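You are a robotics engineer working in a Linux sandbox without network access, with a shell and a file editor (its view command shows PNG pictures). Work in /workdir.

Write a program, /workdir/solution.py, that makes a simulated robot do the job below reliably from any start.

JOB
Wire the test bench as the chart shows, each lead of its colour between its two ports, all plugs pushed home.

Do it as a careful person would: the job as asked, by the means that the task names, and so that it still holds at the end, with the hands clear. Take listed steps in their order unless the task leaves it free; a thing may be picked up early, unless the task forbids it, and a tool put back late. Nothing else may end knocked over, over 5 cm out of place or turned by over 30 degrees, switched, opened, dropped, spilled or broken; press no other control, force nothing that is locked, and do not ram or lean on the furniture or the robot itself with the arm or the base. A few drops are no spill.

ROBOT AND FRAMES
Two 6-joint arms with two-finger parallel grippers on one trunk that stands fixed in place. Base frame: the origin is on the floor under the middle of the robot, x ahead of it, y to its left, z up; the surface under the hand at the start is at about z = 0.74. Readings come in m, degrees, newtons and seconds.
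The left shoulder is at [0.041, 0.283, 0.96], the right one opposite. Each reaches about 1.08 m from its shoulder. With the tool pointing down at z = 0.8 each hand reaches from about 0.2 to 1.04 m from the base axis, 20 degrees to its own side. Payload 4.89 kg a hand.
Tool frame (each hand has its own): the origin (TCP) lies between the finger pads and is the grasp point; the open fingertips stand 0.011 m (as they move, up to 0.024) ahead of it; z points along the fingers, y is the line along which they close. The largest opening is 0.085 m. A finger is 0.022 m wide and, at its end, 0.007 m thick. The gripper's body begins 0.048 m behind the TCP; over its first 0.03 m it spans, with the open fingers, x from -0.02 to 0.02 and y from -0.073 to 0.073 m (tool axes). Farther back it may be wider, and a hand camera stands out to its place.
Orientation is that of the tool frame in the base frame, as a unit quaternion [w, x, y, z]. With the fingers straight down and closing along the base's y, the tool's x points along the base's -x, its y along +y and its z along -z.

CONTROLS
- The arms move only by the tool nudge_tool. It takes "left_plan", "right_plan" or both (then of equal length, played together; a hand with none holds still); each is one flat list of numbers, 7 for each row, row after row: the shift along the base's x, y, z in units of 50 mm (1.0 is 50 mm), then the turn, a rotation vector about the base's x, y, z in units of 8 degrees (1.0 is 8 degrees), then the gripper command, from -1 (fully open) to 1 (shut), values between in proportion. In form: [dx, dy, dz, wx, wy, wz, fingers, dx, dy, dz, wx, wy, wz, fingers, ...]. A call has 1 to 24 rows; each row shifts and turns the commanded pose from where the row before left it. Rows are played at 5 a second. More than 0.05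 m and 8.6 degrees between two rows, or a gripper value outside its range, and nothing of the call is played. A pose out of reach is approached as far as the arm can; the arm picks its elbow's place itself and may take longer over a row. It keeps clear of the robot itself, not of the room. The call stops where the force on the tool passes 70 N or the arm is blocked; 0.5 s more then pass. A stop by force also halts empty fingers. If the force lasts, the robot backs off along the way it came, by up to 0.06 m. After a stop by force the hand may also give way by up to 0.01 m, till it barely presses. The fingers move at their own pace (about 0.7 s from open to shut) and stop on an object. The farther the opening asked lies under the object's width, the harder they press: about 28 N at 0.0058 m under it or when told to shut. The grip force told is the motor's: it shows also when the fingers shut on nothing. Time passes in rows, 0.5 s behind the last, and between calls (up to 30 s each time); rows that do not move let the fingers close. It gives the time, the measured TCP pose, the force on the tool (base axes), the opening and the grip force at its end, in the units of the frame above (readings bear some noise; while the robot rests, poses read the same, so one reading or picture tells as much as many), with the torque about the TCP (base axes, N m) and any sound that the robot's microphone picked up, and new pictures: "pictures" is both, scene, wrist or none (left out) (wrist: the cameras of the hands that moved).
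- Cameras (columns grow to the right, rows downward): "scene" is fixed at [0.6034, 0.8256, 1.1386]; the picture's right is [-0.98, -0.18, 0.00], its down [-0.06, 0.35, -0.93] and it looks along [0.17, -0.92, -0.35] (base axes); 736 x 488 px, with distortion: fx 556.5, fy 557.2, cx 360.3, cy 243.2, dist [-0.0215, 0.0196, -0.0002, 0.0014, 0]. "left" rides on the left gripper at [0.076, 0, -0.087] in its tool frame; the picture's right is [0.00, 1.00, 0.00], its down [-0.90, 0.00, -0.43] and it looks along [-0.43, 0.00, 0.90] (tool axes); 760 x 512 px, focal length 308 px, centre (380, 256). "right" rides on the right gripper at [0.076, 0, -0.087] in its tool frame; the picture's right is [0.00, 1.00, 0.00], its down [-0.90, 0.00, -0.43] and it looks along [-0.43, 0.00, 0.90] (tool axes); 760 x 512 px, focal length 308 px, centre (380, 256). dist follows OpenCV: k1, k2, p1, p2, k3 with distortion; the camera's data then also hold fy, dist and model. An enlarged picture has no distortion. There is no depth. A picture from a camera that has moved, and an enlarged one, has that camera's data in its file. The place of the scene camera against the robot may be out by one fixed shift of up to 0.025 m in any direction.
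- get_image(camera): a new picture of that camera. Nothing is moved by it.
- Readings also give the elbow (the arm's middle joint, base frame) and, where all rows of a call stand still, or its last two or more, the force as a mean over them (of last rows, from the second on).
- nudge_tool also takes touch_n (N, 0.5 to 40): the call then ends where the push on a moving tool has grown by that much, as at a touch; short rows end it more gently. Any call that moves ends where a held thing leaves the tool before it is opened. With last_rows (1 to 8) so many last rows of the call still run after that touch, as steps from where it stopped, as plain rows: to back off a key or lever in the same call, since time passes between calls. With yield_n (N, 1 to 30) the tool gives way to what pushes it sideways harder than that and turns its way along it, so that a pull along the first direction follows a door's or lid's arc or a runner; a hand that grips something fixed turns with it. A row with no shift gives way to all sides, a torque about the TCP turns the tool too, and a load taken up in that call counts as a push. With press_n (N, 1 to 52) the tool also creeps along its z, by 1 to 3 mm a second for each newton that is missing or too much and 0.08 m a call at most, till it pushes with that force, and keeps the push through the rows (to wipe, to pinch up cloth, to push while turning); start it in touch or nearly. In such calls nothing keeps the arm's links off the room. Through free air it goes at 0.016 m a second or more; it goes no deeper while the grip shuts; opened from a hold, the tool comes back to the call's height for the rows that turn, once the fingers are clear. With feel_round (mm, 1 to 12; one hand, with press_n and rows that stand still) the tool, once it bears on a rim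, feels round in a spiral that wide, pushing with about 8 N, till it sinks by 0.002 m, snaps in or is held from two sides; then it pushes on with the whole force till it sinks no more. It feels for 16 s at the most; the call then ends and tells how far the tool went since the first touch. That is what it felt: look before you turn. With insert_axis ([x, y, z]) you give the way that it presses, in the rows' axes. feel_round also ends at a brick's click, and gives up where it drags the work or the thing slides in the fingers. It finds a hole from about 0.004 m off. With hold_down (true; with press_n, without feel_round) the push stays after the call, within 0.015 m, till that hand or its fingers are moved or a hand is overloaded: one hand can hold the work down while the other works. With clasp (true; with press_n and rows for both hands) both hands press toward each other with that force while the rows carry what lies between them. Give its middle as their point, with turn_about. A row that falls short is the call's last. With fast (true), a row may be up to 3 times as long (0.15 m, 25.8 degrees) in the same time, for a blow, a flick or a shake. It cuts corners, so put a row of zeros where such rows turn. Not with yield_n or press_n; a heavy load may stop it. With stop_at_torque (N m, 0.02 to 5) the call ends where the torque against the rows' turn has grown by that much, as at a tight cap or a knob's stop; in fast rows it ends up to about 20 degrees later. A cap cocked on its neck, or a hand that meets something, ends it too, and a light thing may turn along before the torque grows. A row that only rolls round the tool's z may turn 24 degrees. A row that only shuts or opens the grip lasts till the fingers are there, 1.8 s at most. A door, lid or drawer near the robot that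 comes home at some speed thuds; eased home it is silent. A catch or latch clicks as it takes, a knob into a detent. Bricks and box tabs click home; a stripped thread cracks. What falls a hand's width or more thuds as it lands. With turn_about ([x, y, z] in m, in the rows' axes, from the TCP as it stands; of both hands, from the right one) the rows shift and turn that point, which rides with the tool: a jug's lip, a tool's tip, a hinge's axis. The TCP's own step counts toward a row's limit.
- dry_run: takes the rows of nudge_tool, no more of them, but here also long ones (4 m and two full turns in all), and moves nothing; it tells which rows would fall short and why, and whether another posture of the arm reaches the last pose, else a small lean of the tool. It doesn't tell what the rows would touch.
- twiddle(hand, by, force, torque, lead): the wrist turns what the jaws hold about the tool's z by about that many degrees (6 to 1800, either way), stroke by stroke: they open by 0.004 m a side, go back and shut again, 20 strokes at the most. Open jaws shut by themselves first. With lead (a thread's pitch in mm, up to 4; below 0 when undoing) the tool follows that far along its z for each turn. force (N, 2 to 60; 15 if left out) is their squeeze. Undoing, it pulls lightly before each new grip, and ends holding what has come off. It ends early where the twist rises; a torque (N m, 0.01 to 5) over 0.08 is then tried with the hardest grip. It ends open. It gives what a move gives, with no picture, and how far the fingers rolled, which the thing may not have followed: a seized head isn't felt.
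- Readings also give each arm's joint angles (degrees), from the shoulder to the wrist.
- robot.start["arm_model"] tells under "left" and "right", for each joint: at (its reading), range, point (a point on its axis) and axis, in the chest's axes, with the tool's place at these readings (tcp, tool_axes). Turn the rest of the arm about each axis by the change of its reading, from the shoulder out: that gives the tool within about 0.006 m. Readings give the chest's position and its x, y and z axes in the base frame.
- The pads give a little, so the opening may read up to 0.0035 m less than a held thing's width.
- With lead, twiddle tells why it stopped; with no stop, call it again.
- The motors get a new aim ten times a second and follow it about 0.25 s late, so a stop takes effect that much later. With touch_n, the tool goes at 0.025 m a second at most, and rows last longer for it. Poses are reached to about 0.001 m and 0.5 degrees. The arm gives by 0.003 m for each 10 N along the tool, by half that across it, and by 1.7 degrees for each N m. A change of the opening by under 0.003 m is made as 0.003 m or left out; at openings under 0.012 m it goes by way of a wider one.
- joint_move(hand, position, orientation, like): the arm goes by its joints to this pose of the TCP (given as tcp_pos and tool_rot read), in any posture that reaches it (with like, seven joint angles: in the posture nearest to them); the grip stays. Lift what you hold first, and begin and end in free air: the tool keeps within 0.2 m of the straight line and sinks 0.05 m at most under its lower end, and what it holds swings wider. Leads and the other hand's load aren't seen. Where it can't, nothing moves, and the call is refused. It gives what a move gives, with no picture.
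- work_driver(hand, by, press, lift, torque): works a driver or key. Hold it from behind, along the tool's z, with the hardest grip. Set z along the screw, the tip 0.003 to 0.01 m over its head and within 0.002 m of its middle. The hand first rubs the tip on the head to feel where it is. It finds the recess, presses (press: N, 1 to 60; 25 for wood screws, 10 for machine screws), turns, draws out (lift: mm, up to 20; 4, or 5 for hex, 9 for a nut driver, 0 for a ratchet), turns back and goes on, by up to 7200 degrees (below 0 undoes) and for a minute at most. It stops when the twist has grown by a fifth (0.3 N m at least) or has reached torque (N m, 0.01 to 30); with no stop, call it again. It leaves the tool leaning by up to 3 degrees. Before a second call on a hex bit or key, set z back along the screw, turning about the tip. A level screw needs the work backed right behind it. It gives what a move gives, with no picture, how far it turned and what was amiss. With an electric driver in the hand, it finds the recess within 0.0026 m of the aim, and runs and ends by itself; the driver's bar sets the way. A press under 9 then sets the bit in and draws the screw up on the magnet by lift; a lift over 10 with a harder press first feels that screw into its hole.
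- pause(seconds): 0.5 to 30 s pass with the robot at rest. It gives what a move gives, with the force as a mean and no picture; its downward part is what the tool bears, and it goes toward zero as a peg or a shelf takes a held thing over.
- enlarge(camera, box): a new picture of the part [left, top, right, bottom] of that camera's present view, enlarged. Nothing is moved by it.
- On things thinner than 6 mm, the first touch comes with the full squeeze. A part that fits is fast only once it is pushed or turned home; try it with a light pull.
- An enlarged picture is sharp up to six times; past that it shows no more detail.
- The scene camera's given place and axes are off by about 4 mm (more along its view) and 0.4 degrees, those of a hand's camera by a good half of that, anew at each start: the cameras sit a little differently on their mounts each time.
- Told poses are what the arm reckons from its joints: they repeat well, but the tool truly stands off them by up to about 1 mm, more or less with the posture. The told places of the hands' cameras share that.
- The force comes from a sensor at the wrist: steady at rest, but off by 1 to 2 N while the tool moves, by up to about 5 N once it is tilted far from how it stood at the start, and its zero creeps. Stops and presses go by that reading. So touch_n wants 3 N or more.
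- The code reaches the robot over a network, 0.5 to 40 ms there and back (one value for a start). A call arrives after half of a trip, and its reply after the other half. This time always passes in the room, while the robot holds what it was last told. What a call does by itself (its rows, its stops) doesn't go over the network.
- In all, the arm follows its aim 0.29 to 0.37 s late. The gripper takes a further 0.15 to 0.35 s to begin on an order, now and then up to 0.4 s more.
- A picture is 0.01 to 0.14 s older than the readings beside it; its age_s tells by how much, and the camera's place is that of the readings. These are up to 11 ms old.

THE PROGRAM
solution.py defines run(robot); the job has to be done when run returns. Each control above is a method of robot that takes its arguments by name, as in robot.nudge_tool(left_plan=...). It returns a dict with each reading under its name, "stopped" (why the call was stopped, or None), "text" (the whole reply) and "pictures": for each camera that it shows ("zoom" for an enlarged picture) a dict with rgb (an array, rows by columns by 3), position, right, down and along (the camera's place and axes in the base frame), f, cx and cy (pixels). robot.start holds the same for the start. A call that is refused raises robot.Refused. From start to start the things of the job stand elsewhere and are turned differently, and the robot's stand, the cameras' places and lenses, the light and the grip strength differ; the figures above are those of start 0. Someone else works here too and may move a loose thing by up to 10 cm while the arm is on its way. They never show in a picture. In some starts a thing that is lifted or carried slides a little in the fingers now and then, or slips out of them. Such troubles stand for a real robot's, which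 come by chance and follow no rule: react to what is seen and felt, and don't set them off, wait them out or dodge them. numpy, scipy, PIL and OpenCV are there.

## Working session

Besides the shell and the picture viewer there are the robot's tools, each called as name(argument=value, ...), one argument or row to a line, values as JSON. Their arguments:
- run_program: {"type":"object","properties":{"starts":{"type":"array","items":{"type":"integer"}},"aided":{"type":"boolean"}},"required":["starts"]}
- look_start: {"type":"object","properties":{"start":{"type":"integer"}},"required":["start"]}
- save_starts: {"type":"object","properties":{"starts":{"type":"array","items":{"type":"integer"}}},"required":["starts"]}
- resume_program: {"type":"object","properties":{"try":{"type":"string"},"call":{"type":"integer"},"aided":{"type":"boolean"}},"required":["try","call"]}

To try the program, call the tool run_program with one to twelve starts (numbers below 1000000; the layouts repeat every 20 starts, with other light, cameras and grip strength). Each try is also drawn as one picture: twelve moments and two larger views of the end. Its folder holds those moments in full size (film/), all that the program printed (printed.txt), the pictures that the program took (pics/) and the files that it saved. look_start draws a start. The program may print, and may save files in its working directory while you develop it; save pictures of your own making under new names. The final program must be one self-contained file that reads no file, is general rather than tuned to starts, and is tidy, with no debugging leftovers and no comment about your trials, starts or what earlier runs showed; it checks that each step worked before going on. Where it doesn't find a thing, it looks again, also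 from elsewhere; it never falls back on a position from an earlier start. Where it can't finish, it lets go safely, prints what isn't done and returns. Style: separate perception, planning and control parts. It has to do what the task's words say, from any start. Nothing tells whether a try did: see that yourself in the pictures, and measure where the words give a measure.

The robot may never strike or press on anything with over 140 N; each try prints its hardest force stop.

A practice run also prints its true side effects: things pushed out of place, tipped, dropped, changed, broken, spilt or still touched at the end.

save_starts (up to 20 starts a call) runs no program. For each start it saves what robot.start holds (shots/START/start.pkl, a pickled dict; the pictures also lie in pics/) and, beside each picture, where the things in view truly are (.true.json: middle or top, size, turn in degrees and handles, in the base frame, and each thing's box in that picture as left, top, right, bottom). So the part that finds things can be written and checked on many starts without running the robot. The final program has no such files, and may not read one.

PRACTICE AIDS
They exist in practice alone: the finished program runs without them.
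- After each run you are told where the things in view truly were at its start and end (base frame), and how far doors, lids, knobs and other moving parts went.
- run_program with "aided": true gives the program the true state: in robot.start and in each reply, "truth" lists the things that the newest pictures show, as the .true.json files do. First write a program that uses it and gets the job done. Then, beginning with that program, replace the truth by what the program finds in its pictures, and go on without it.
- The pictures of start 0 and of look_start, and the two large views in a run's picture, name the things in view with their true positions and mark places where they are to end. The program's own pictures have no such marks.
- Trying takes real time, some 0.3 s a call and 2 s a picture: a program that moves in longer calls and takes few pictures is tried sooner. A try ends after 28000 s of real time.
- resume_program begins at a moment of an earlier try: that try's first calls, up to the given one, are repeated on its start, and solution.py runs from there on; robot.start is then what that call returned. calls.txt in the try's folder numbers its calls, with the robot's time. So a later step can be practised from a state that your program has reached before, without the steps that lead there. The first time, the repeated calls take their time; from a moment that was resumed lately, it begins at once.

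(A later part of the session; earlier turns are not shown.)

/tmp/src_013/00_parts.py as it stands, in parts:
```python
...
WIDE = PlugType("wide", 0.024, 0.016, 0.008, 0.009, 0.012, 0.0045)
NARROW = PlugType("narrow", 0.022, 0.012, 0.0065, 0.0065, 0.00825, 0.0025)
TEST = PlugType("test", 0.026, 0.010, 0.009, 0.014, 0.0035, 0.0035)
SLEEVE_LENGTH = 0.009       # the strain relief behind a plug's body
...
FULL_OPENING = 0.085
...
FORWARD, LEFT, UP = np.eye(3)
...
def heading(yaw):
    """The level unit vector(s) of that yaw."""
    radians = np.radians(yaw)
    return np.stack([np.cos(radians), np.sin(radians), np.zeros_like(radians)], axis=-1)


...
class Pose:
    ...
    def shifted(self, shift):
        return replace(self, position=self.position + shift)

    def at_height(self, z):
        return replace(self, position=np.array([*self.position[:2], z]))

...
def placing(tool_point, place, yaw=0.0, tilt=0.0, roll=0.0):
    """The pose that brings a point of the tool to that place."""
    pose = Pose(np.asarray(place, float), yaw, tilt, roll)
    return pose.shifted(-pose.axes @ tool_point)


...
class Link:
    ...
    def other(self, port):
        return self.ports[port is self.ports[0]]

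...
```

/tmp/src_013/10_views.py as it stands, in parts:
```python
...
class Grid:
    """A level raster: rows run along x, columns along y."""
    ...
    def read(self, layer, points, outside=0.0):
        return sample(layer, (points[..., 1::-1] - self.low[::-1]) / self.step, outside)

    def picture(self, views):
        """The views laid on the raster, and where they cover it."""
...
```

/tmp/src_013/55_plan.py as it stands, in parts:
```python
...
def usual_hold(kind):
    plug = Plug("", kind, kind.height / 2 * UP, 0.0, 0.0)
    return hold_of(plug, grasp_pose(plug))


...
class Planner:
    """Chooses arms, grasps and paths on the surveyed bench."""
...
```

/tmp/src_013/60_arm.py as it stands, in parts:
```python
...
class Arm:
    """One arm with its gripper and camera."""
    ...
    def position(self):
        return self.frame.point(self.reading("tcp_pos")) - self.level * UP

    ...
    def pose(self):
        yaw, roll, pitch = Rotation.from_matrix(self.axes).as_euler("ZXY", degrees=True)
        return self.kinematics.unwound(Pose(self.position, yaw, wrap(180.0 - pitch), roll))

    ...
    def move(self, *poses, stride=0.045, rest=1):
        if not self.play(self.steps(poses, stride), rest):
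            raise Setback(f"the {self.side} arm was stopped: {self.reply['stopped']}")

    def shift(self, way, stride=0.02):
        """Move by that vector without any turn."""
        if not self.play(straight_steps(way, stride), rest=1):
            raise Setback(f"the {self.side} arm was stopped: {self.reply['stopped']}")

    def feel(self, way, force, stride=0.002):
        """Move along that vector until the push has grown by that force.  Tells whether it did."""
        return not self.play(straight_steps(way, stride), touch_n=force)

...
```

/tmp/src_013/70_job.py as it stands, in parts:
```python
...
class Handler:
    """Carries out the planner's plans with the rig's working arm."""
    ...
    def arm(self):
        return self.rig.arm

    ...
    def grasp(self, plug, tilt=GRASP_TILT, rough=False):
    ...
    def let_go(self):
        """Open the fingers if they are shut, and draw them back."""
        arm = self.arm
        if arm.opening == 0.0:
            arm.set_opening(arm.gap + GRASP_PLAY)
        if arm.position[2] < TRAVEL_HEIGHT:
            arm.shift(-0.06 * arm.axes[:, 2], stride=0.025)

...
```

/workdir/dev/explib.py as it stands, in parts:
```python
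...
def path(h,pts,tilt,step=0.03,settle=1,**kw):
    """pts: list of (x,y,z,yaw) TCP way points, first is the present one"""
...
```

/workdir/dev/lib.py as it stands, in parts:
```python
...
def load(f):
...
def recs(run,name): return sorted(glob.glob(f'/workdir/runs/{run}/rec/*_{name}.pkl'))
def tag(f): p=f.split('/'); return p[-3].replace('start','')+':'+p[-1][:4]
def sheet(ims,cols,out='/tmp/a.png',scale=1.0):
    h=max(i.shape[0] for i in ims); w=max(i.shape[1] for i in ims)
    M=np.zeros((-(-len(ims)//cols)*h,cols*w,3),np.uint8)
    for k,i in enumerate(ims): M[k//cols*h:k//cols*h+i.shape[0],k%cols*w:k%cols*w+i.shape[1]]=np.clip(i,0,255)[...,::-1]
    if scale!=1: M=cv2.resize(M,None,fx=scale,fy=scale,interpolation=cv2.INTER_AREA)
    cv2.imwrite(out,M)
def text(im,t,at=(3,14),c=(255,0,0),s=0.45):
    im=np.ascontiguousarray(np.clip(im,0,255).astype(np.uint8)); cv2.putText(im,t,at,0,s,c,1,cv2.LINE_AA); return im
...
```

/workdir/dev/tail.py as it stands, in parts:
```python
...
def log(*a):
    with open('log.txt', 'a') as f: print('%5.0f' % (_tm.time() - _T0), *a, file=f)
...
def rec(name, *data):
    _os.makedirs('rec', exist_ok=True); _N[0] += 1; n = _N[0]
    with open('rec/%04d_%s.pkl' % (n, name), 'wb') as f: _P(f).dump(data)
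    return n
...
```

View /tmp/a.png

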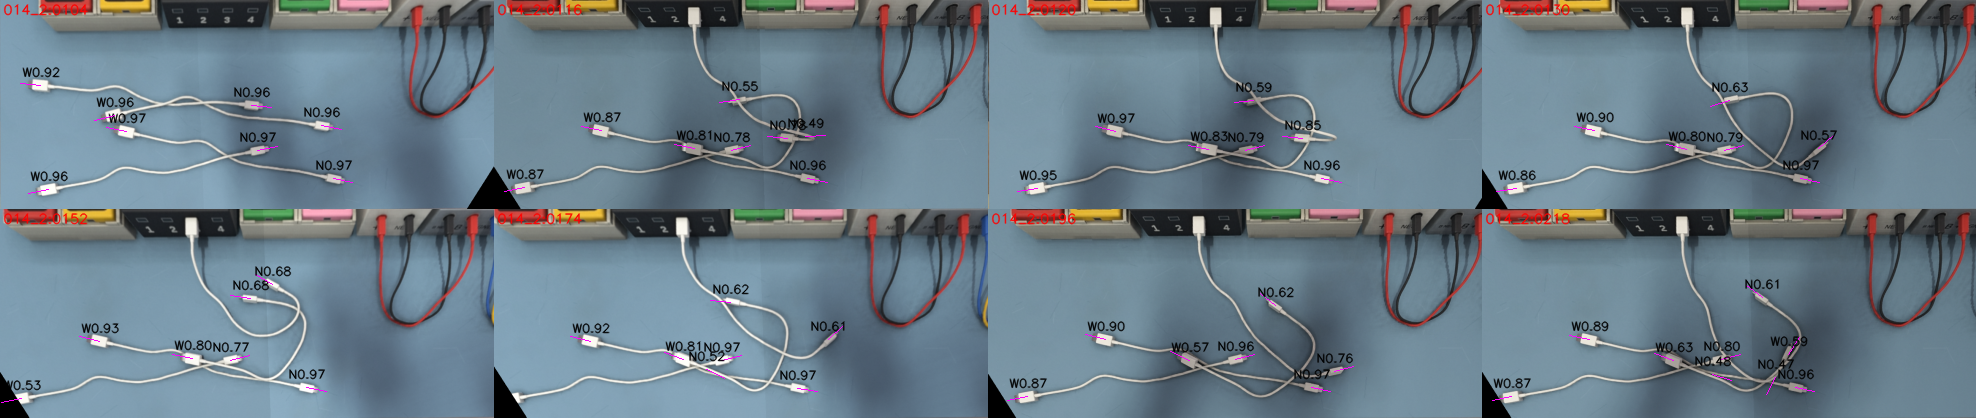

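```bash
cd /workdir; cat src/30_leads.py; cat dev/lib.py; grep -c 'no longer lies' runs/01[0-4]*/log.txt | grep -v ':0'; grep -l 'slipped' runs/*/log.txt; grep -h 'turned in the fingers' runs/*/log.txt | grep SETB | wc -l
```

```text
# ======================================================================================
# Perception: the leads on the table
# ======================================================================================

def table_shading(rgb, table, valid, blur):
    """What the bare table would look like at each pixel, with the soft shadows on it."""
    bare = ndimage.binary_erosion((unlike_table(rgb, table) < 1.0) & valid, iterations=2).astype(np.float32)
    small = cv2.resize(np.dstack([rgb * bare[..., None], bare]), None, fx=0.125, fy=0.125,
                       interpolation=cv2.INTER_AREA)
    mixed = smooth(small, blur / 8) + 0.01 * smooth(small, blur / 2) + 1e-5 * np.append(table, 1.0)
    return cv2.resize((mixed[..., :3] / mixed[..., 3:]).astype(np.float32), rgb.shape[1::-1])


def lead_masks(rgb, shading):
    """For each colour of lead, the pixels that have it."""
    logs = np.log((rgb + 4.0) / (shading + 4.0))
    green, blue = logs[..., 1] - logs[..., 0], logs[..., 2] - logs[..., 0]
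    masks = {"red": green < -0.6, "yellow": (green > -0.6) & (blue < -0.7), "blue": blue > 0.28}
    warm = ndimage.binary_opening(masks["red"] | masks["yellow"])
    plain = ~ndimage.binary_dilation(warm, iterations=2) & (blue < 0.15)
    masks["white"] = plain & (logs[..., 0] - 1.5 * blue > 0.45) & (logs[..., 2] > -0.25)
    masks["black"] = plain & (logs[..., 2] + 1.5 * blue < -0.7) & (logs[..., 2] < -0.25)
    return masks


class Scan:
    """What lies on the table, from views out of one place."""

    def __init__(self, views, bench, low, high, step):
        self.grid, self.eye = Grid(low, high, step, z=0.003), views[0].eye
        rgb, seen = self.grid.picture(views)
        rgb = smooth(rgb, 0.7)
        points = self.grid.points
        over_devices = points + (self.eye - points) * DEVICE_HEIGHT / self.eye[2]
        self.valid = (ndimage.binary_erosion(seen, iterations=3) & (bench.edge_distance(points) > 0.003)
                      & (points[..., 1] > bench.right + 0.006)
                      & ~bench.in_row(points, 0.007) & ~bench.in_row(over_devices))
        table = table_colour(rgb[self.valid])
        shading = table_shading(rgb, TABLE_RGB if table is None else table, self.valid, 0.008 / step)
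        self.masks = {colour: ndimage.binary_opening(mask & self.valid).astype(np.float32)
                      for colour, mask in lead_masks(rgb, shading).items()}
        self.taken = np.max(list(self.masks.values()), axis=0)
        self.clutter = smooth(self.taken, 0.02 / step)
        self.plugs = [plug for colour in self.masks for plug in self.find_plugs(colour)]

    def apparent(self, points):
        """Where points at any height show on the raster."""
        return self.eye + (points - self.eye) * (self.eye[2] - self.grid.z) / (self.eye[2] - points[..., 2:])

    def plug_likeness(self, layer, kind, middles, yaws):
        """How well a layer shows a plug's body at each of these places and yaws, its cable behind."""
        forward, sideways = heading(yaws)[:, None], heading(yaws + 90.0)[:, None]
        lean = (middles.mean(0) - self.eye) * kind.height / 2 / self.eye[2]
        length = kind.length / 2 + 0.6 * np.abs(forward @ lean)[..., None]
        width = kind.width / 2 + 0.6 * np.abs(sideways @ lean)[..., None]

        def cover(along, beyond, across, aside):
            along, beyond, across, aside = (np.ravel(part)[:, None] for part in
                                            np.broadcast_arrays(along, beyond, across, aside))
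            offsets = forward * (along * length + beyond) + sideways * (across * width + aside)
            return self.grid.read(layer, self.apparent(middles)[:, None, None] + offsets).mean(-1)

        sides, spread = np.array([[-1.0], [1.0]]), np.linspace(-0.7, 0.7, 5)
        body = (cover(spread, 0.0, sides, -0.001 * sides) + cover(sides, -0.001 * sides, spread, 0.0)) / 2
        flanks = cover(spread, 0.0, sides, 0.002 * sides)
        shoulders = cover(-1.0, np.array([-0.002, -0.005]), 0.0, sides * (kind.width / 2 + 0.0005))
        cable = cover(-1.0, -np.arange(0.002, 0.026, 0.003), 0.0, 0.0)
        ahead = cover(1.0, kind.tip_length + np.array([0.002, 0.005, 0.008]), 0.0, 0.001 * sides)
        cheeks = cover(1.0, np.array([0.002, 0.004]), sides, 0.0)
        return body + 0.4 * (cable - 1) - 0.5 * flanks - 0.25 * (shoulders + cheeks) - 0.15 * ahead

    def fit_plug(self, colour, layer, kind, middle):
        """The plug of that kind that fits best near a place."""
        yaw, middle = 0.0, np.array([*middle[:2], kind.height / 2])
        for reach, turn, count in ((0.006, 180.0, 48), (0.002, 8.0, 9), (0.0007, 2.0, 5)):
            span = np.linspace(-reach, reach, 7)
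            middles = middle + np.array(list(itertools.product(span, span, [0.0])))
            yaws = yaw + np.linspace(-turn, turn, count)
            scores = self.plug_likeness(layer, kind, middles, yaws)
            best, best_yaw = np.unravel_index(scores.argmax(), scores.shape)
            middle, yaw = middles[best], yaws[best_yaw]
        return Plug(colour, kind, middle, wrap(yaw), float(scores.max()))

    def find_plugs(self, colour):
        mask, step = self.masks[colour], self.grid.step
        kinds = (WIDE, NARROW) if colour == "white" else (TEST,)
        solid = cv2.morphologyEx(mask, cv2.MORPH_CLOSE, np.ones((3, 3)))
        depth = smooth(cv2.distanceTransform(solid.astype(np.uint8), cv2.DIST_L2, 5), 0.002 / step) * step
        peaks = (depth == ndimage.maximum_filter(depth, int(0.012 / step))) & (depth > 0.19 * kinds[-1].width)
        layer = smooth(solid, 0.0007 / step)
        fits = [self.fit_plug(colour, layer, kind, middle) for middle in self.grid.points[peaks] for kind in kinds]
        plugs = []
        for plug in sorted(fits, key=lambda plug: -plug.score):
            if plug.score > 0.45 and all(np.linalg.norm(plug.position - other.position) > 0.012 for other in plugs):
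                plugs.append(plug)
        return plugs

    def shows(self, points):
        return bool(np.all(self.grid.read(self.valid.astype(np.float32), points) > 0.5))

    def clutter_at(self, point):
        return float(self.grid.read(self.clutter, point, 0.05))

    def taken_share(self, low, high):
        """The share of a rectangle of the table that things take up."""
        return float(self.grid.read(self.taken, Grid(low, high, 0.001).points).mean())

    def crowding(self, plug):
        """The share of the fingers' places beside a plug that other things take up."""
        sideways = heading(plug.yaw + 90.0)
        lean = abs((plug.position - self.eye) @ sideways) / self.eye[2] * plug.kind.height / 2
        across = plug.kind.width / 2 + np.linspace(lean + 0.002, 0.012, 12)
        points = (plug.position + np.linspace(-0.014, 0.010, 13)[:, None, None] * heading(plug.yaw)
                  + np.concatenate([across, -across])[:, None] * sideways)
        return float(self.grid.read(self.taken, self.apparent(points)).mean())

    def follow_cable(self, colour, start, yaw):
        """The likeliest courses of a cable from a point on.

        Yields for each step the length so far, and the courses' points, last yaws and costs.
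        """
        stride, turns = 0.005, np.arange(-18.0, 19.0, 4.5)
        mask = self.masks[colour]
        layer = np.maximum(smooth(mask, 0.001 / self.grid.step), 0.6 * (self.taken - mask))
        shifts = np.linspace(-0.003, 0.003, 7)[:, None] * heading(yaw + 90.0)
        courses = (self.apparent(start) + shifts)[:, None]
        yaws, costs = np.full(len(courses), float(yaw)), np.zeros(len(courses))
        for count in range(1, int(1.25 * CABLE_LENGTH / stride)):
            yaws = (yaws[:, None] + turns).ravel()
            parents = np.repeat(np.arange(len(courses)), len(turns))
            ends = courses[parents, -1] + stride * heading(yaws)
            missing = 1.0 - self.grid.read(layer, np.stack([ends, ends - stride / 2 * heading(yaws)])).mean(0)
            costs = (costs[:, None] + (turns / 25.0) ** 2).ravel() + 3.0 * missing ** 2
            order = np.argsort(costs)
            cells = np.column_stack([ends[order, :2] / 0.0015, yaws[order] / 9.0]).round()
            kept = order[np.sort(np.unique(cells, axis=0, return_index=True)[1])[:600]]
            courses = np.concatenate([courses[parents[kept]], ends[kept, None]], axis=1)
            yaws, costs = yaws[kept], costs[kept]
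            yield count * stride, courses, yaws, costs

    def trace(self, colour, start, yaw, plugs):
        """For each of these plugs, how unlikely it is to end the cable that leaves a point."""
        doubts = np.full(len(plugs), 30.0)
        for length, courses, yaws, costs in self.follow_cable(colour, start, yaw):
            for number, plug in enumerate(plugs):
                misfit = ((np.linalg.norm(courses[:, -1] - self.apparent(plug.cable_end), axis=1) / 0.004) ** 2
                          + (wrap(yaws - plug.yaw) / 20.0) ** 2 + ((length - CABLE_LENGTH) / 0.015) ** 2)
                doubts[number] = min(doubts[number], (costs + misfit).min())
        return doubts

    def course(self, plug, length):
        """Points of the cable behind a plug, as far as it shows within that length."""
        for covered, courses, _, costs in self.follow_cable(plug.colour, plug.cable_end, plug.yaw + 180.0):
            if covered > length or costs.min() > 14.0:
                break
            course = courses[costs.argmin()]
        return course[self.grid.read(self.masks[plug.colour], course) > 0.5]

    def leads(self, colours):
        """The loose leads of these colours."""
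        plugs = sorted((plug for plug in self.plugs if plug.colour in colours), key=lambda plug: -plug.score)
        pairs = []
        for plug in plugs:
            others = [other for other in plugs if other is not plug and other.colour == plug.colour
                      and other.kind is not WIDE]
            if plug.kind is TEST:
                pairs += [(2.0 - plug.score - other.score, plug, other) for other in others]
            elif plug.kind is WIDE and others:
                pairs += zip(self.trace(plug.colour, plug.cable_end, plug.yaw + 180.0, others),
                             itertools.repeat(plug), others)
        leads = []
        for doubt, *ends in sorted(pairs, key=lambda pair: pair[0]):
            if doubt < 12.0 and all(end in plugs for end in ends):
                leads.append(Lead(ends))
                plugs = [plug for plug in plugs if plug not in ends]
        return leads + [Lead([plug]) for plug in plugs if plug.score > 0.55]

    def loose_end(self, link):
        """The plug at the free end of a lead whose other end is home, or None if that is in doubt."""
        port, = link.open_ports
        plugs = [plug for plug in self.plugs if (plug.colour, plug.kind) == (link.colour, port.kind)]
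        if port.kind is TEST or not plugs:
            return max(plugs, key=lambda plug: plug.score, default=None)
        doubts = self.trace(link.colour, link.other(port).cable_end, 180.0, plugs)
        doubts += [8.0 * any(plug.matches(other, 0.008, 12.0) for other in link.strangers) + 8.0 * (0.95 - plug.score)
                   + min(np.linalg.norm(plug.position - link.landing) / 0.04, 4.0) - 4.0 for plug in plugs]
        least, second = np.sort(np.append(doubts, 30.0))[:2]
        return plugs[doubts.argmin()] if least < min(12.0, second - 4.0) else None
import pickle,sys,time,glob,os
for _f in sorted(glob.glob('/workdir/src/*.py')): exec(compile(open(_f).read(),_f,'exec'))
np.set_printoptions(precision=4,suppress=True,linewidth=220)
def load(f):
    run=os.path.dirname(os.path.dirname(f))
    class U(pickle.Unpickler):
        def persistent_load(s,p):
            t,d=p
            if t=='Arm': return d
            if t=='PlugType': return {k.name:k for k in (WIDE,NARROW,TEST)}[d]
            o=object.__new__(globals()[t]); o.__dict__.update(d)
            if t=='View': o.rgb=cv2.imread(run+'/'+d['_f'])[...,::-1].astype(np.float32); o._p=run+'/'+d['_f']
            return o
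    return U(open(f,'rb')).load()
def recs(run,name): return sorted(glob.glob(f'/workdir/runs/{run}/rec/*_{name}.pkl'))
def tag(f): p=f.split('/'); return p[-3].replace('start','')+':'+p[-1][:4]
def sheet(ims,cols,out='/tmp/a.png',scale=1.0):
    h=max(i.shape[0] for i in ims); w=max(i.shape[1] for i in ims)
    M=np.zeros((-(-len(ims)//cols)*h,cols*w,3),np.uint8)
    for k,i in enumerate(ims): M[k//cols*h:k//cols*h+i.shape[0],k%cols*w:k%cols*w+i.shape[1]]=np.clip(i,0,255)[...,::-1]
    if scale!=1: M=cv2.resize(M,None,fx=scale,fy=scale,interpolation=cv2.INTER_AREA)
    cv2.imwrite(out,M)
def text(im,t,at=(3,14),c=(255,0,0),s=0.45):
    im=np.ascontiguousarray(np.clip(im,0,255).astype(np.uint8)); cv2.putText(im,t,at,0,s,c,1,cv2.LINE_AA); return im
def draw_scan(sc,views,scale=1.0,masks=False):
    rgb,_=sc.grid.picture(views)
    if masks:
        rgb=np.full_like(rgb,110)*sc.valid[...,None]
        for c,m in sc.masks.items(): rgb[m>0]=LEAD_RGB[c]
    im=np.ascontiguousarray(cv2.resize(rgb[::-1,::-1],None,fx=scale,fy=scale,interpolation=cv2.INTER_AREA).astype(np.uint8))
    def px(p): 
        q=(p[1::-1]-sc.grid.low[::-1])/sc.grid.step; return (int((rgb.shape[1]-1-q[0])*scale),int((rgb.shape[0]-1-q[1])*scale))
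    for p in sc.plugs:
        cv2.line(im,px(p.position),px(p.point(0.02)),(255,0,255),1)
        cv2.putText(im,'%s%s%.2f'%(p.colour[:3] if p.colour!='white' else '',p.kind.name[0].upper() if p.colour=='white' else '',p.score),tuple(np.array(px(p.position))+(-18,-9)),0,0.4,(0,255,0) if masks else (0,0,0),1,cv2.LINE_AA)
    draw_scan.px=px
    return im
import types
def state(run,n):
    """planner, links, scan, views at scan record n"""
    f=[f for f in recs(run,'scan') if int(os.path.basename(f)[:4])==n][0]; a=load(f); sc=Scan(*a)
    g=[g for g in recs(run,'state') if int(os.path.basename(g)[:4])>n][0]; links,tried=load(g)
    frame=load(recs(run,'survey')[0])[2]; s=int(run.split('start')[1])%20
    d=pickle.load(open(f'/workdir/shots/{s}/start.pkl','rb'))
    b=a[1]; b.ports=sorted((p for l in links for p in l.ports),key=lambda p:-p.position[1])
    P=Planner(b,[types.SimpleNamespace(side=c,kinematics=Kinematics(d,c,frame)) for c in ('left','right')]); P.tried=tried; b.links=links
    for p in b.ports:
        if getattr(p,'seat',0): p.filled=True
    return P,links,sc,a[0]
def pl(p): return '%s %s (%.3f,%.3f,%.0f)' % (p.colour, p.kind.name, *p.position[:2], p.yaw)
runs/011_start14/log.txt:18
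runs/014_start2/log.txt:4
runs/012_start1/log.txt
0
```

```bash
cd /workdir; cat src/10_views.py
```

```text
# ======================================================================================
# Perception: pictures
# ======================================================================================

def sample(image, pixels, outside=0.0):
    """The image's values at these (column, row) places."""
    pixels = np.asarray(pixels, np.float32)
    count = pixels.size // 2
    sheet = np.zeros((-(-count // 1024) * 1024, 2), np.float32)
    sheet[:count] = pixels.reshape(-1, 2)
    values = cv2.remap(image, sheet.reshape(-1, 1024, 2), None, cv2.INTER_LINEAR,
                       borderValue=(outside,) * 4)
    return values.reshape(len(sheet), -1)[:count].reshape(pixels.shape[:-1] + image.shape[2:])


def smooth(image, sigma):
    return cv2.GaussianBlur(np.asarray(image, np.float32), (0, 0), sigma)


def chroma(rgb):
    """Colour without brightness: the logarithms of green and blue over red."""
    logs = np.log(np.asarray(rgb, np.float32) + 4.0)
    return logs[..., 1:] - logs[..., :1]


class View:
    """A hand camera's picture with its place in the bench frame."""

    def __init__(self, picture, frame, clear_rows=None):
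        self.rgb = np.asarray(picture["rgb"], np.float32)
        self.eye = frame.point(picture["position"])
        self.axes = frame.vector([picture["right"], picture["down"], picture["along"]])
        self.focal = picture["f"]
        self.centre = np.array([picture["cx"], picture["cy"]]) - 0.5
        self.clear_rows = clear_rows or len(self.rgb)

    def corrected(self, shift, turn):
        """The view with its camera shifted, and turned by that rotation vector."""
        self.eye = self.eye + shift
        self.axes = Rotation.from_rotvec(turn, degrees=True).apply(self.axes)
        return self

    def project(self, points):
        local = (points - self.eye) @ self.axes.T
        return self.centre + self.focal * local[..., :2] / np.maximum(local[..., 2:], 1e-3)

    def shows(self, points):
        pixels = self.project(points)
        return ((pixels >= 1) & (pixels <= (self.rgb.shape[1] - 2, self.clear_rows - 2))).all(-1)

    def colours(self, points):
        return sample(self.rgb, self.project(points))

    def rays(self, pixels):
        return (pixels - self.centre) / self.focal @ self.axes[:2] + self.axes[2]

    def beside(self, point, shift):
        """The point as far away as this one that shows so many pixels beside it."""
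        return self.eye + np.linalg.norm(point - self.eye) * unit(self.rays(self.project(point) + shift))

    def on_table(self, pixels):
        """Where the rays of these pixels meet the table top's plane."""
        rays = self.rays(pixels)
        return self.eye - rays * self.eye[2] / np.minimum(rays[..., 2:], -1e-3)


class Grid:
    """A level raster: rows run along x, columns along y."""

    def __init__(self, low, high, step, z=0.0):
        self.low, self.step, self.z = np.asarray(low[:2], float), step, z
        self.x, self.y = (np.arange(a, b, step) for a, b in zip(low[:2], high[:2]))
        self.points = np.stack(np.broadcast_arrays(self.x[:, None], self.y, z), axis=-1)

    def read(self, layer, points, outside=0.0):
        return sample(layer, (points[..., 1::-1] - self.low[::-1]) / self.step, outside)

    def picture(self, views):
        """The views laid on the raster, and where they cover it."""
        rgb = np.zeros(self.points.shape, np.float32)
        seen = np.zeros(rgb.shape[:2], bool)
        for view in views:
            fresh = view.shows(self.points) & ~seen
            if fresh.any():
                rgb[fresh] = view.colours(self.points[fresh])
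                seen |= fresh
        return rgb, seen


def table_colour(rgb):
    """The colour of the light blue table top among these pixels, or None if it is not there."""
    pixels = rgb.reshape(-1, 3)[::5]
    tint = chroma(pixels)
    bluish = (tint[:, 0] > 0.06) & (tint[:, 1] > 0.1) & (pixels.sum(1) > 150)
    if bluish.sum() < 200:
        return None
    pixels, blueness = pixels[bluish], tint[bluish].sum(1)
    return np.median(pixels[blueness > np.percentile(blueness, 75) - 0.15], axis=0)


def unlike_table(rgb, table):
    """How far each pixel is from bare table, lit or shaded (shade is a little bluer); 1 is the limit."""
    tint = np.abs(chroma(rgb) - chroma(table) - (0.01, 0.05)) / (0.09, 0.17)
    return np.maximum(tint.max(-1), 0.3 * table.sum() / (rgb.sum(-1) + 1.0))


def table_mask(view):
    """The table top in the clear part of a view, with the leads on it closed over."""
    rgb = smooth(view.rgb, 1.5)[:view.clear_rows]
    table = table_colour(rgb)
    if table is None:
        return np.zeros(rgb.shape[:2], bool)
    mask = ndimage.binary_opening(unlike_table(rgb, table) < 1.0, iterations=2)
    mask = cv2.morphologyEx(mask.astype(np.uint8), cv2.MORPH_CLOSE, np.ones((21, 21), np.uint8))
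    labels, count = ndimage.label(mask)
    sizes = np.bincount(labels.ravel(), minlength=2)[1:]
    return labels == 1 + sizes.argmax()


def fit_outline(view, image, outline, placed, start, spread, reaches):
    """Move a model's outline onto the edges at which `image` falls off outward.

    `outline(values)` gives short pieces of the outline as pairs of the model's points, which
    run clockwise round it in the picture, and `placed(values, points)` puts such points in
    the bench frame.  `spread` is how well `start` is known, and `reaches` how many pixels
    the rounds search.  Returns the values and the share of the outline that lies on an edge.
    """
    image, start, spread = smooth(image, 1.0), np.array(start, float), np.array(spread, float)
    values = start.copy()
    for reach in reaches:
        pieces = outline(values)
        ends = view.project(placed(values, pieces))
        pixels, outward = ends.mean(1), unit(ends[:, 1] - ends[:, 0])[:, ::-1] * (1, -1)
        steps = np.arange(-reach - 1, reach + 1.25, 0.5)
        profiles = sample(image, pixels[:, None] + steps[:, None] * outward[:, None], np.nan)
        fall, steps = np.nan_to_num(profiles[:, :-4] - profiles[:, 4:]).clip(0), steps[2:-2]
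        peak = steps[(fall * np.exp(-(steps / reach) ** 2)).argmax(1)]
        near = fall ** 3 * (np.abs(steps - peak[:, None]) <= 1.5)
        offsets = (near * steps).sum(1) / (near.sum(1) + 1e-9)
        strength = np.minimum(fall.max(1) / (np.percentile(fall.max(1), 60) + 1e-9), 1.0)
        moved = [view.project(placed(values + 0.01 * change, pieces)).mean(1) for change in np.diag(spread)]
        slopes = ((moved - pixels) * outward).sum(-1).T / 0.01
        step = np.zeros(len(values))
        for _ in range(8):
            misses = offsets - slopes @ step
            weights = 0.1 * strength / (1 + (misses / (0.3 * reach)) ** 2) ** 2
            step = np.linalg.solve((slopes.T * weights) @ slopes + np.eye(len(values)),
                                   slopes.T @ (weights * offsets) + (start - values) / spread)
        values = values + step * spread
    return values, float(np.mean((np.abs(misses) < 1.5) & (strength > 0.3)))


def pieces_of(first, last, count):
    """A line cut into so many pieces, each a pair of points."""
    points = np.linspace(np.array(first, float), np.array(last, float), count + 1)
    return np.stack([points[:-1], points[1:]], axis=1)


def best_outline_match(view, image, pieces, placed, trials):
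    """Of these trial values, those that put the outline on the steepest edges."""
    ends = view.project(np.array([placed(values, pieces) for values in trials]))
    pixels, outward = ends.mean(2), 4.0 * unit(ends[:, :, 1] - ends[:, :, 0])[..., ::-1] * (1, -1)
    image = smooth(image, 3.0)
    fall = sample(image, pixels - outward, np.nan) - sample(image, pixels + outward, np.nan)
    return trials[np.nan_to_num(fall).clip(-40, 40).mean(1).argmax()]


def measure_mount(view, tcp, tool_axes, gap):
    """How the camera sits off its told place, from the outline of the open fingers.

    Returns its shift in tool axes and its roll about the tool's z, and the share of the
    outline that was found.
    """
    tip, half, inner = OPEN_TIP_REACH, PAD_HALF_WIDTH, -gap / 2
    corner_x, corner_z = half - 0.17 * PAD_CORNER, tip - 0.45 * PAD_CORNER
    finger = np.concatenate([
        pieces_of((corner_x, inner - 0.005, corner_z), (corner_x, inner - 0.001, corner_z), 20),
        pieces_of((0.4 * half, inner, tip), (-0.4 * half, inner, tip), 20),
        pieces_of((-half, inner, tip - 0.007), (-half, inner, tip - 0.034), 20)])
    pieces = np.concatenate([finger, finger[:, ::-1] * (1, -1, 1)])

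    def placed(error, points):
        from_eye = points - CAMERA_PLACE - error[:3]
        from_eye = from_eye - np.radians(error[3]) * np.cross(UP, from_eye)
        return tcp + (CAMERA_PLACE + from_eye) @ tool_axes.T

    darkness = -view.rgb[..., 2]
    span = np.arange(-0.009, 0.0091, 0.001)
    trials = np.array(list(itertools.product(span, span, span, [0.0])))
    start = best_outline_match(view, darkness, pieces[::3], placed, trials)
    return fit_outline(view, darkness, lambda _: pieces, placed, start, [0.004] * 3 + [0.3], (10, 6, 4, 3, 3))
```

```bash
cd /workdir; cat > /tmp/x.py <<'E'
exec(open('/workdir/dev/lib.py').read())
ims=[]
for run in ['014_start2','014_start13','014_start18','014_start5']:
    for f in recs(run,'scan'):
        d=load(f)
        if d[0][0].eye[1]>0.0: break
    g=Grid((0.64,-0.1),(0.88,0.32),0.0004,z=0.003)
    rgb,_=g.picture(d[0]); ims.append(text(rgb[::-1,::-1],tag(f)))
sheet(ims,2)
E
python3 /tmp/x.py
```

```text
(no output)
```

View /tmp/a.png

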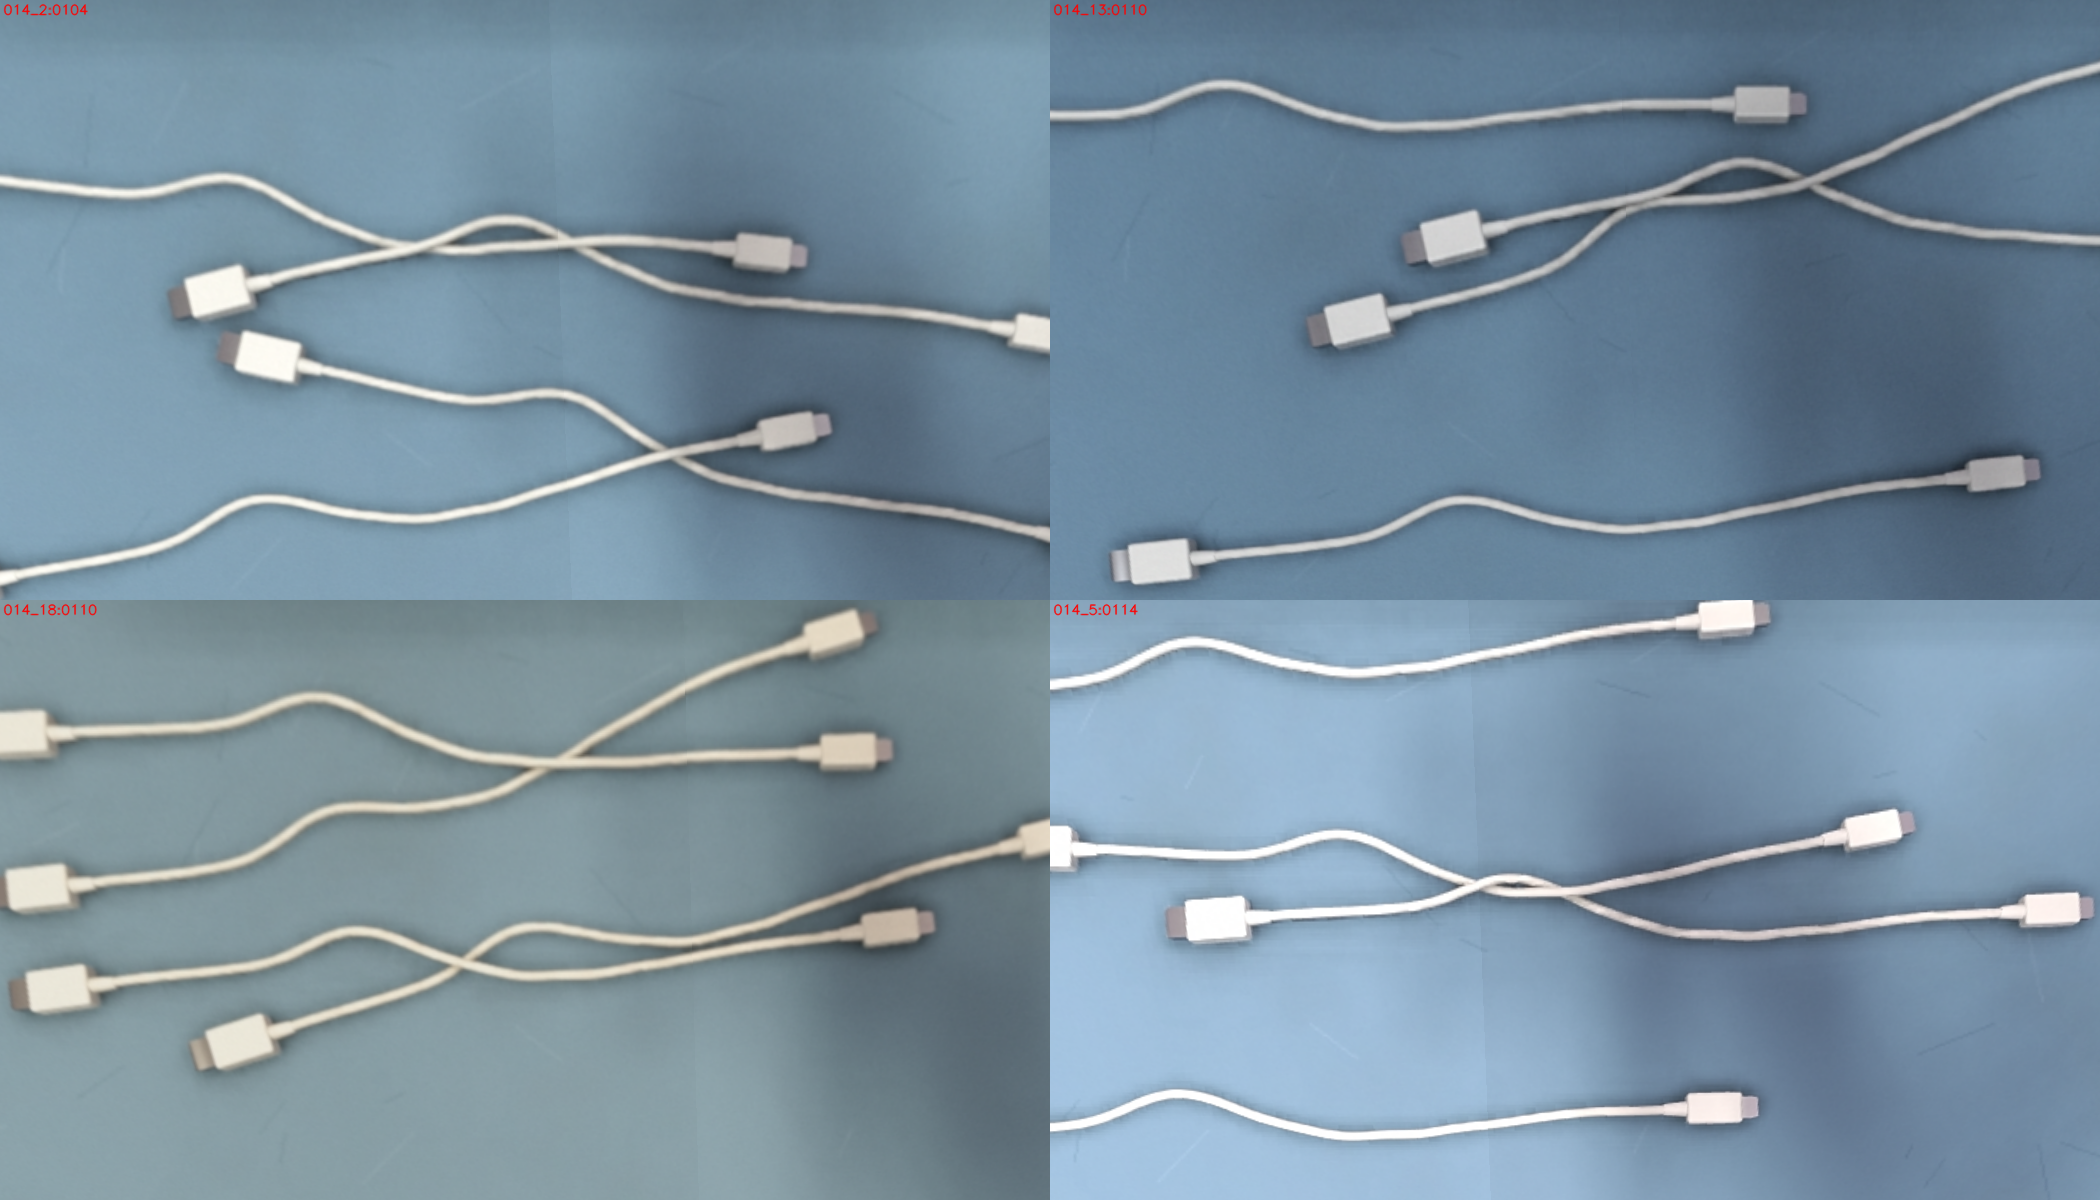

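```bash
cd /workdir; cat dev/build.py; cat src/50_reach.py | head -40; grep -n measure_mount runs/014_start2/log.txt; sed -n '/^  833 >> plug_in/,/^  855/p' runs/014_start2/log.txt | cut -c1-170 | head -16; head -5 runs/014_start2/calls.txt | cut -c1-200; awk '$0 ~ /5[45][0-9]\.[0-9]/' runs/014_start2/calls.txt | cut -c1-100 | head -30
```

```text
"""python3 dev/build.py [final | extra tail files...]"""
import sys,glob
src=''.join(open(f).read().rstrip('\n')+'\n\n\n' for f in sorted(glob.glob('/workdir/src/*.py'))).rstrip('\n')+'\n'
if sys.argv[1:]!=['final']:
    src+=open('/workdir/dev/tail.py').read()+''.join('\n'+open(f).read() for f in sys.argv[1:])
compile(src,'solution.py','exec')
open('/workdir/solution.py','w').write(src)
print(len(src.splitlines()),'lines')
# ======================================================================================
# Planning: what an arm can reach
# ======================================================================================

LINK_RADIUS = 0.078         # of the arm's joint housings, with a margin
JOINT_MARGINS = np.array([8.0, 8.0, 18.0, 8.0, 8.0, 6.0])
HAND_CORNERS = np.array([(x, y, z) for x, half, z in ((0.100, 0.025, -0.085), (0.0, 0.078, -0.055),
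                                                     (-0.075, 0.025, -0.100), (0.0, 0.055, 0.020))
                         for y in (-half, half)])


class Kinematics:
    """An arm's joints: which poses they reach, and where the links then lie."""

    def __init__(self, start, side, frame):
        model, chest = start["arm_model"][side], np.array(start["chest axes"])
        turning = np.any(model["axis"], axis=1)
        self.points = frame.point(model["point"] @ chest + start["chest position"])[turning]
        self.axes = frame.vector(model["axis"] @ chest)[turning]
        self.tcp = frame.point(model["tcp"] @ chest + start["chest position"])
        self.tool_axes = frame.vector(model["tool_axes"] @ chest).T
        self.limits = ((model["range"] - np.array(model["at"])[:, None])[turning]
                       + JOINT_MARGINS[:, None] * (1, -1))

    def forward(self, angles):
        """The joints' places and axes, and the tool's, with the joints turned by these angles."""
        turns = Rotation.from_rotvec(self.axes * angles[:, None], degrees=True).as_matrix()
        rotation, shift, points, axes = np.eye(3), np.zeros(3), [], []
        for point, axis, turn in zip(self.points, self.axes, turns):
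            points.append(rotation @ point + shift)
            axes.append(rotation @ axis)
            rotation, shift = rotation @ turn, shift + rotation @ (point - turn @ point)
        return np.array(points), np.array(axes), rotation @ self.tcp + shift, rotation @ self.tool_axes

    def solve(self, pose):
        """The joints' places nearest to that pose, and whether it is reached within their ranges."""
        angles, goal = np.zeros(len(self.axes)), pose.axes
        for _ in range(30):
            points, axes, tcp, tool_axes = self.forward(angles)
            miss = np.concatenate([pose.position - tcp,
4:    5 REC 1 measure_mount (array([ 0.0016,  0.0013, -0.0026,  0.2306]), 1.0) 0.5s
8:   14 REC 3 measure_mount (array([-0.0043, -0.0013,  0.0029, -0.1109]), 0.975) 0.5s
  833 >> plug_in right white narrow (0.711,-0.143,-49) -> the pink phone roll 0 landing None
  836    mv l t531 13 [0.3977 0.3321 0.3204] 0.7 -0.1 0.0 F [ 0.9 -0.3  0.6] gap 0.0848  
  839    mv r t535 12 [ 0.7301 -0.1657  0.1264] -48.8 20.1 -0.1 F [ 0.2 -0.7  0.8] gap 0.02  
  840 REC 134 scan whiN(0.713,-0.144,-47|0.54|0.00)
  841    mv r t538 5 [ 0.7052 -0.1356  0.0399] -46.8 20.0 -0.1 F [-0.3 -1.2  0.8] gap 0.02  
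  843    mv r t540 11 [ 0.7055 -0.1356  0.0264] -46.8 20.0 -0.1 F [ 0.1 -1.5  0.5] gap 0.02 {'touch_n': 4.0} stopped in row 10 (right hand): the force on the tool changed
  844    mv r t541 1 [ 0.7055 -0.1357  0.0276] -46.8 20.0 -0.1 F [-0.3 -1.2 -0.5] gap 0.02  
  844 << touch_down True level -0.3 felt [-0.4]
  846    mv r t543 0 [ 0.7056 -0.1357  0.0276] -46.6 20.0 0.0 F [ 0.  -1.2 -0.4] gap 0.0068  
  847    mv r t544 0 [ 0.7056 -0.1357  0.0277] -46.6 20.0 0.0 F [-0.2 -1.5 -0.4] gap 0.0148  
  848    mv r t545 3 [ 0.6912 -0.1211  0.0837] -46.6 20.0 0.0 F [-0.1 -0.8  0.2] gap 0.0148  
  848 !! SETBACK the fingers did not get a proper hold
  848 SAY Setback: the fingers did not get a proper hold.
  848 >> make_safe 
  849    mv r t547 3 [ 0.6772 -0.1061  0.1404] -46.6 20.0 0.0 F [ 0.3 -1.3 -0.1] gap 0.0148  
  851    mv r t550 9 [ 0.7204 -0.0635  0.3212] -0.2 5.7 -0.2 F [ 0.  -0.8  1.2] gap 0.0848  
1 2.1 s nudge_tool
2 4.4 s nudge_tool
3 4.4 s enlarge
4 7.2 s nudge_tool
5 7.3 s get_image
284 540.0 s nudge_tool
285 541.1 s nudge_tool
286 542.6 s nudge_tool
287 543.9 s nudge_tool
288 545.4 s nudge_tool
289 546.8 s nudge_tool
290 549.5 s nudge_tool
291 549.5 s enlarge
292 549.6 s enlarge
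293 555.2 s nudge_tool
294 555.2 s enlarge
295 557.3 s nudge_tool
296 559.9 s nudge_tool
```

```bash
cd /workdir; cat > dev/x_resume.py <<'E'
import glob as _gl
def _load(f):
    class U(_pk.Unpickler):
        def persistent_load(s, p):
            t, d = p
            if t == 'PlugType': return {k.name: k for k in (WIDE, NARROW, TEST)}[d]
            if t in ('Arm', 'View'): return d
            o = object.__new__(globals()[t]); o.__dict__.update(d); return o
    return U(open(f, 'rb')).load()
class _Proxy:
    def __init__(s, robot, start): s.__dict__.update(_r=robot, start=start, Refused=robot.Refused)
    def __getattr__(s, k): return getattr(s._r, k)
def restore(robot, run, n, side, opening=FULL_OPENING):
    """A Job in the state of scan record n of that run."""
    d = f'/workdir/runs/{run}'; s = int(run.split('start')[1]) % 20
    start = dict(_pk.load(open(f'/workdir/shots/{s}/start.pkl', 'rb'))); start.update(robot.pause(seconds=0.5))
    robot = _Proxy(robot, start)
    bench, _, frame = _load(sorted(_gl.glob(d + '/rec/*_survey.pkl'))[0])
    links, tried = _load([g for g in sorted(_gl.glob(d + '/rec/*_state.pkl')) if int(_os.path.basename(g)[:4]) > n][0])
    bench.links, bench.ports = links, sorted((p for l in links for p in l.ports), key=lambda p: -p.position[1])
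    rig = object.__new__(Rig); rig.frame, rig.bench = frame, bench
    rig.arms = [Arm(robot, c, frame) for c in ('left', 'right')]
    rig.planner = Planner(bench, rig.arms); rig.planner.tried = tried
    for line in open(d + '/log.txt'):
        m = re.search(r' mv ([lr]) ', line)
        if m: arm = rig.arms[m[1] == 'r']
        m = re.search(r'measure_mount \(array\((\[.*\])\)', line)
        if m: arm.mount_error = np.array(eval(m[1]))
        m = re.search(r'touch_down True level (\S+)', line)
        if m: arm.felt_heights = [float(m[1]) / 1e3]
    rig.arm = rig.arms[side == 'right']; rig.arm.opening = opening
    job = object.__new__(Job); job.rig, job.planner, job.handler = rig, rig.planner, Handler(rig)
    job.misses = job.tidyings = 0
    rec('survey', bench, None, frame)
    return job
def shot(robot, name, box=(150, 150, 520, 400)):
    p, = robot.enlarge(camera='scene', box=list(box))['pictures'].values(); cv2.imwrite(name + '.png', p['rgb'][..., ::-1])
E
cat > /tmp/e1.py <<'E'
def _run(robot):
    job = restore(robot, '014_start2', 130, 'right', 0.0); arm, H = job.rig.arm, job.handler
    link, = [l for l in job.rig.bench.links if len(l.open_ports) == 1]; home = link.other(*link.open_ports)
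    hold = usual_hold(NARROW); tail = hold.front - (NARROW.length + SLEEVE_LENGTH) * hold.axis
    yaw = -120.0
    def at(r, z=0.04, roll=0.0): return placing(tail, home.cable_end * (1, 1, 0) + r * heading(yaw) + z * UP, yaw, 20.0, roll)
    def stretch(limit):
        arm.move(arm.pose.shifted(0.04 * UP), at(0.25), at(0.27), stride=0.02, rest=3); f0 = arm.force
        for r in np.arange(0.272, 0.33, 0.002):
            arm.move(at(r), rest=3); f = (arm.force - f0) @ heading(yaw)
            log('PULL %.3f %.4f %.1f' % (r, np.linalg.norm(arm.position + arm.axes @ tail - home.cable_end), f), arm.force - f0)
            if f > limit or 'pop' in arm.sounds: return r
    r = stretch(3.0); shot(robot, 's1')
    arm.move(at(r - 0.01, 0.03, 48.0), stride=0.02, rest=2); shot(robot, 's2')
    arm.feel(-0.03 * UP, 4.0); arm.shift(0.004 * UP); shot(robot, 's3')
    H.let_go(); arm.move(replace(arm.pose, roll=0.0).at_height(0.13))
    scan = job.scan(-0.05)
    plug = min(scan.plugs, key=lambda p: np.linalg.norm(p.position - (home.cable_end + 0.3 * heading(yaw))))
    H.grasp(plug, rough=True); stretch(25.0)
E
python3 dev/build.py dev/x_resume.py /tmp/e1.py
```

```text
2113 lines
```

resume_program(
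  try="014_start2",
  call=286,
)

```text
start 2: the program ran to its end; ended at 617 s after 45 calls; force stops 0; side effects: none; picture: runs/015_start2/film.png
truly, at the start (base frame, m): white charging lead middle [0.68, 0.163, 0.743]; wide plug middle [0.651, 0.327, 0.744], turned 10.0 degrees; narrow plug middle [0.709, 0.001, 0.744], turned -170.0 degrees; white charging lead middle [0.702, 0.043, 0.742]; wide plug middle [0.74, 0.205, 0.744], turned -13.0 degrees; narrow plug middle [0.664, -0.117, 0.743], turned 167.0 degrees; white charging lead middle [0.796, 0.174, 0.743]; wide plug middle [0.814, 0.34, 0.744], turned -6.0 degrees; narrow plug middle [0.78, 0.01, 0.744], turned 174.0 degrees; white charging lead middle [0.772, 0.062, 0.743]; wide plug middle [0.766, 0.225, 0.745], turned 13.0 degrees; narrow plug middle [0.747, -0.1, 0.743], turned 170.0 degrees; red test lead middle [0.672, -0.361, 0.743]; red test plug middle [0.68, -0.193, 0.744], turned -3.0 degrees; red test plug middle [0.665, -0.528, 0.744], turned 177.0 degrees; black test lead middle [0.72, -0.329, 0.743]
truly, at the end (base frame, m): white charging lead middle [0.679, 0.163, 0.743]; wide plug middle [0.651, 0.327, 0.744], turned 10.0 degrees; narrow plug middle [0.708, 0.001, 0.744], turned -168.0 degrees; white charging lead middle [0.702, 0.043, 0.742]; wide plug middle [0.74, 0.205, 0.744], turned -13.0 degrees; narrow plug middle [0.664, -0.117, 0.743], turned 167.0 degrees; white charging lead middle [0.799, -0.102, 0.746]; wide plug middle [0.869, 0.043, 0.752], turned -103.0 degrees; narrow plug middle [0.712, -0.233, 0.747], turned -13.0 degrees; white charging lead middle [0.738, -0.065, 0.749]; wide plug middle [0.71, 0.059, 0.748], turned 168.0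 degrees; narrow plug middle [0.846, -0.054, 0.747], turned 146.0 degrees; red test lead middle [0.809, -0.284, 0.762]; red test plug middle [0.894, -0.225, 0.78], turned -90.0 degrees; red test plug middle [0.894, -0.356, 0.78], turned -91.0 degrees; black test lead middle [0.809, -0.291, 0.761]
Traceback (most recent call last):
  File "solution.py", line 2052, in run
    try: _run(robot)
         ~~~~^^^^^^^
  File "solution.py", line 2113, in _run
    H.grasp(plug, rough=True); stretch(25.0)
    ~~~~~~~^^^^^^^^^^^^^^^^^^
  File "solution.py", line 1667, in grasp
    raise Setback("the fingers did not get a proper hold")
<run_path>.Setback: the fingers did not get a proper hold

-1 setbacks; []
```

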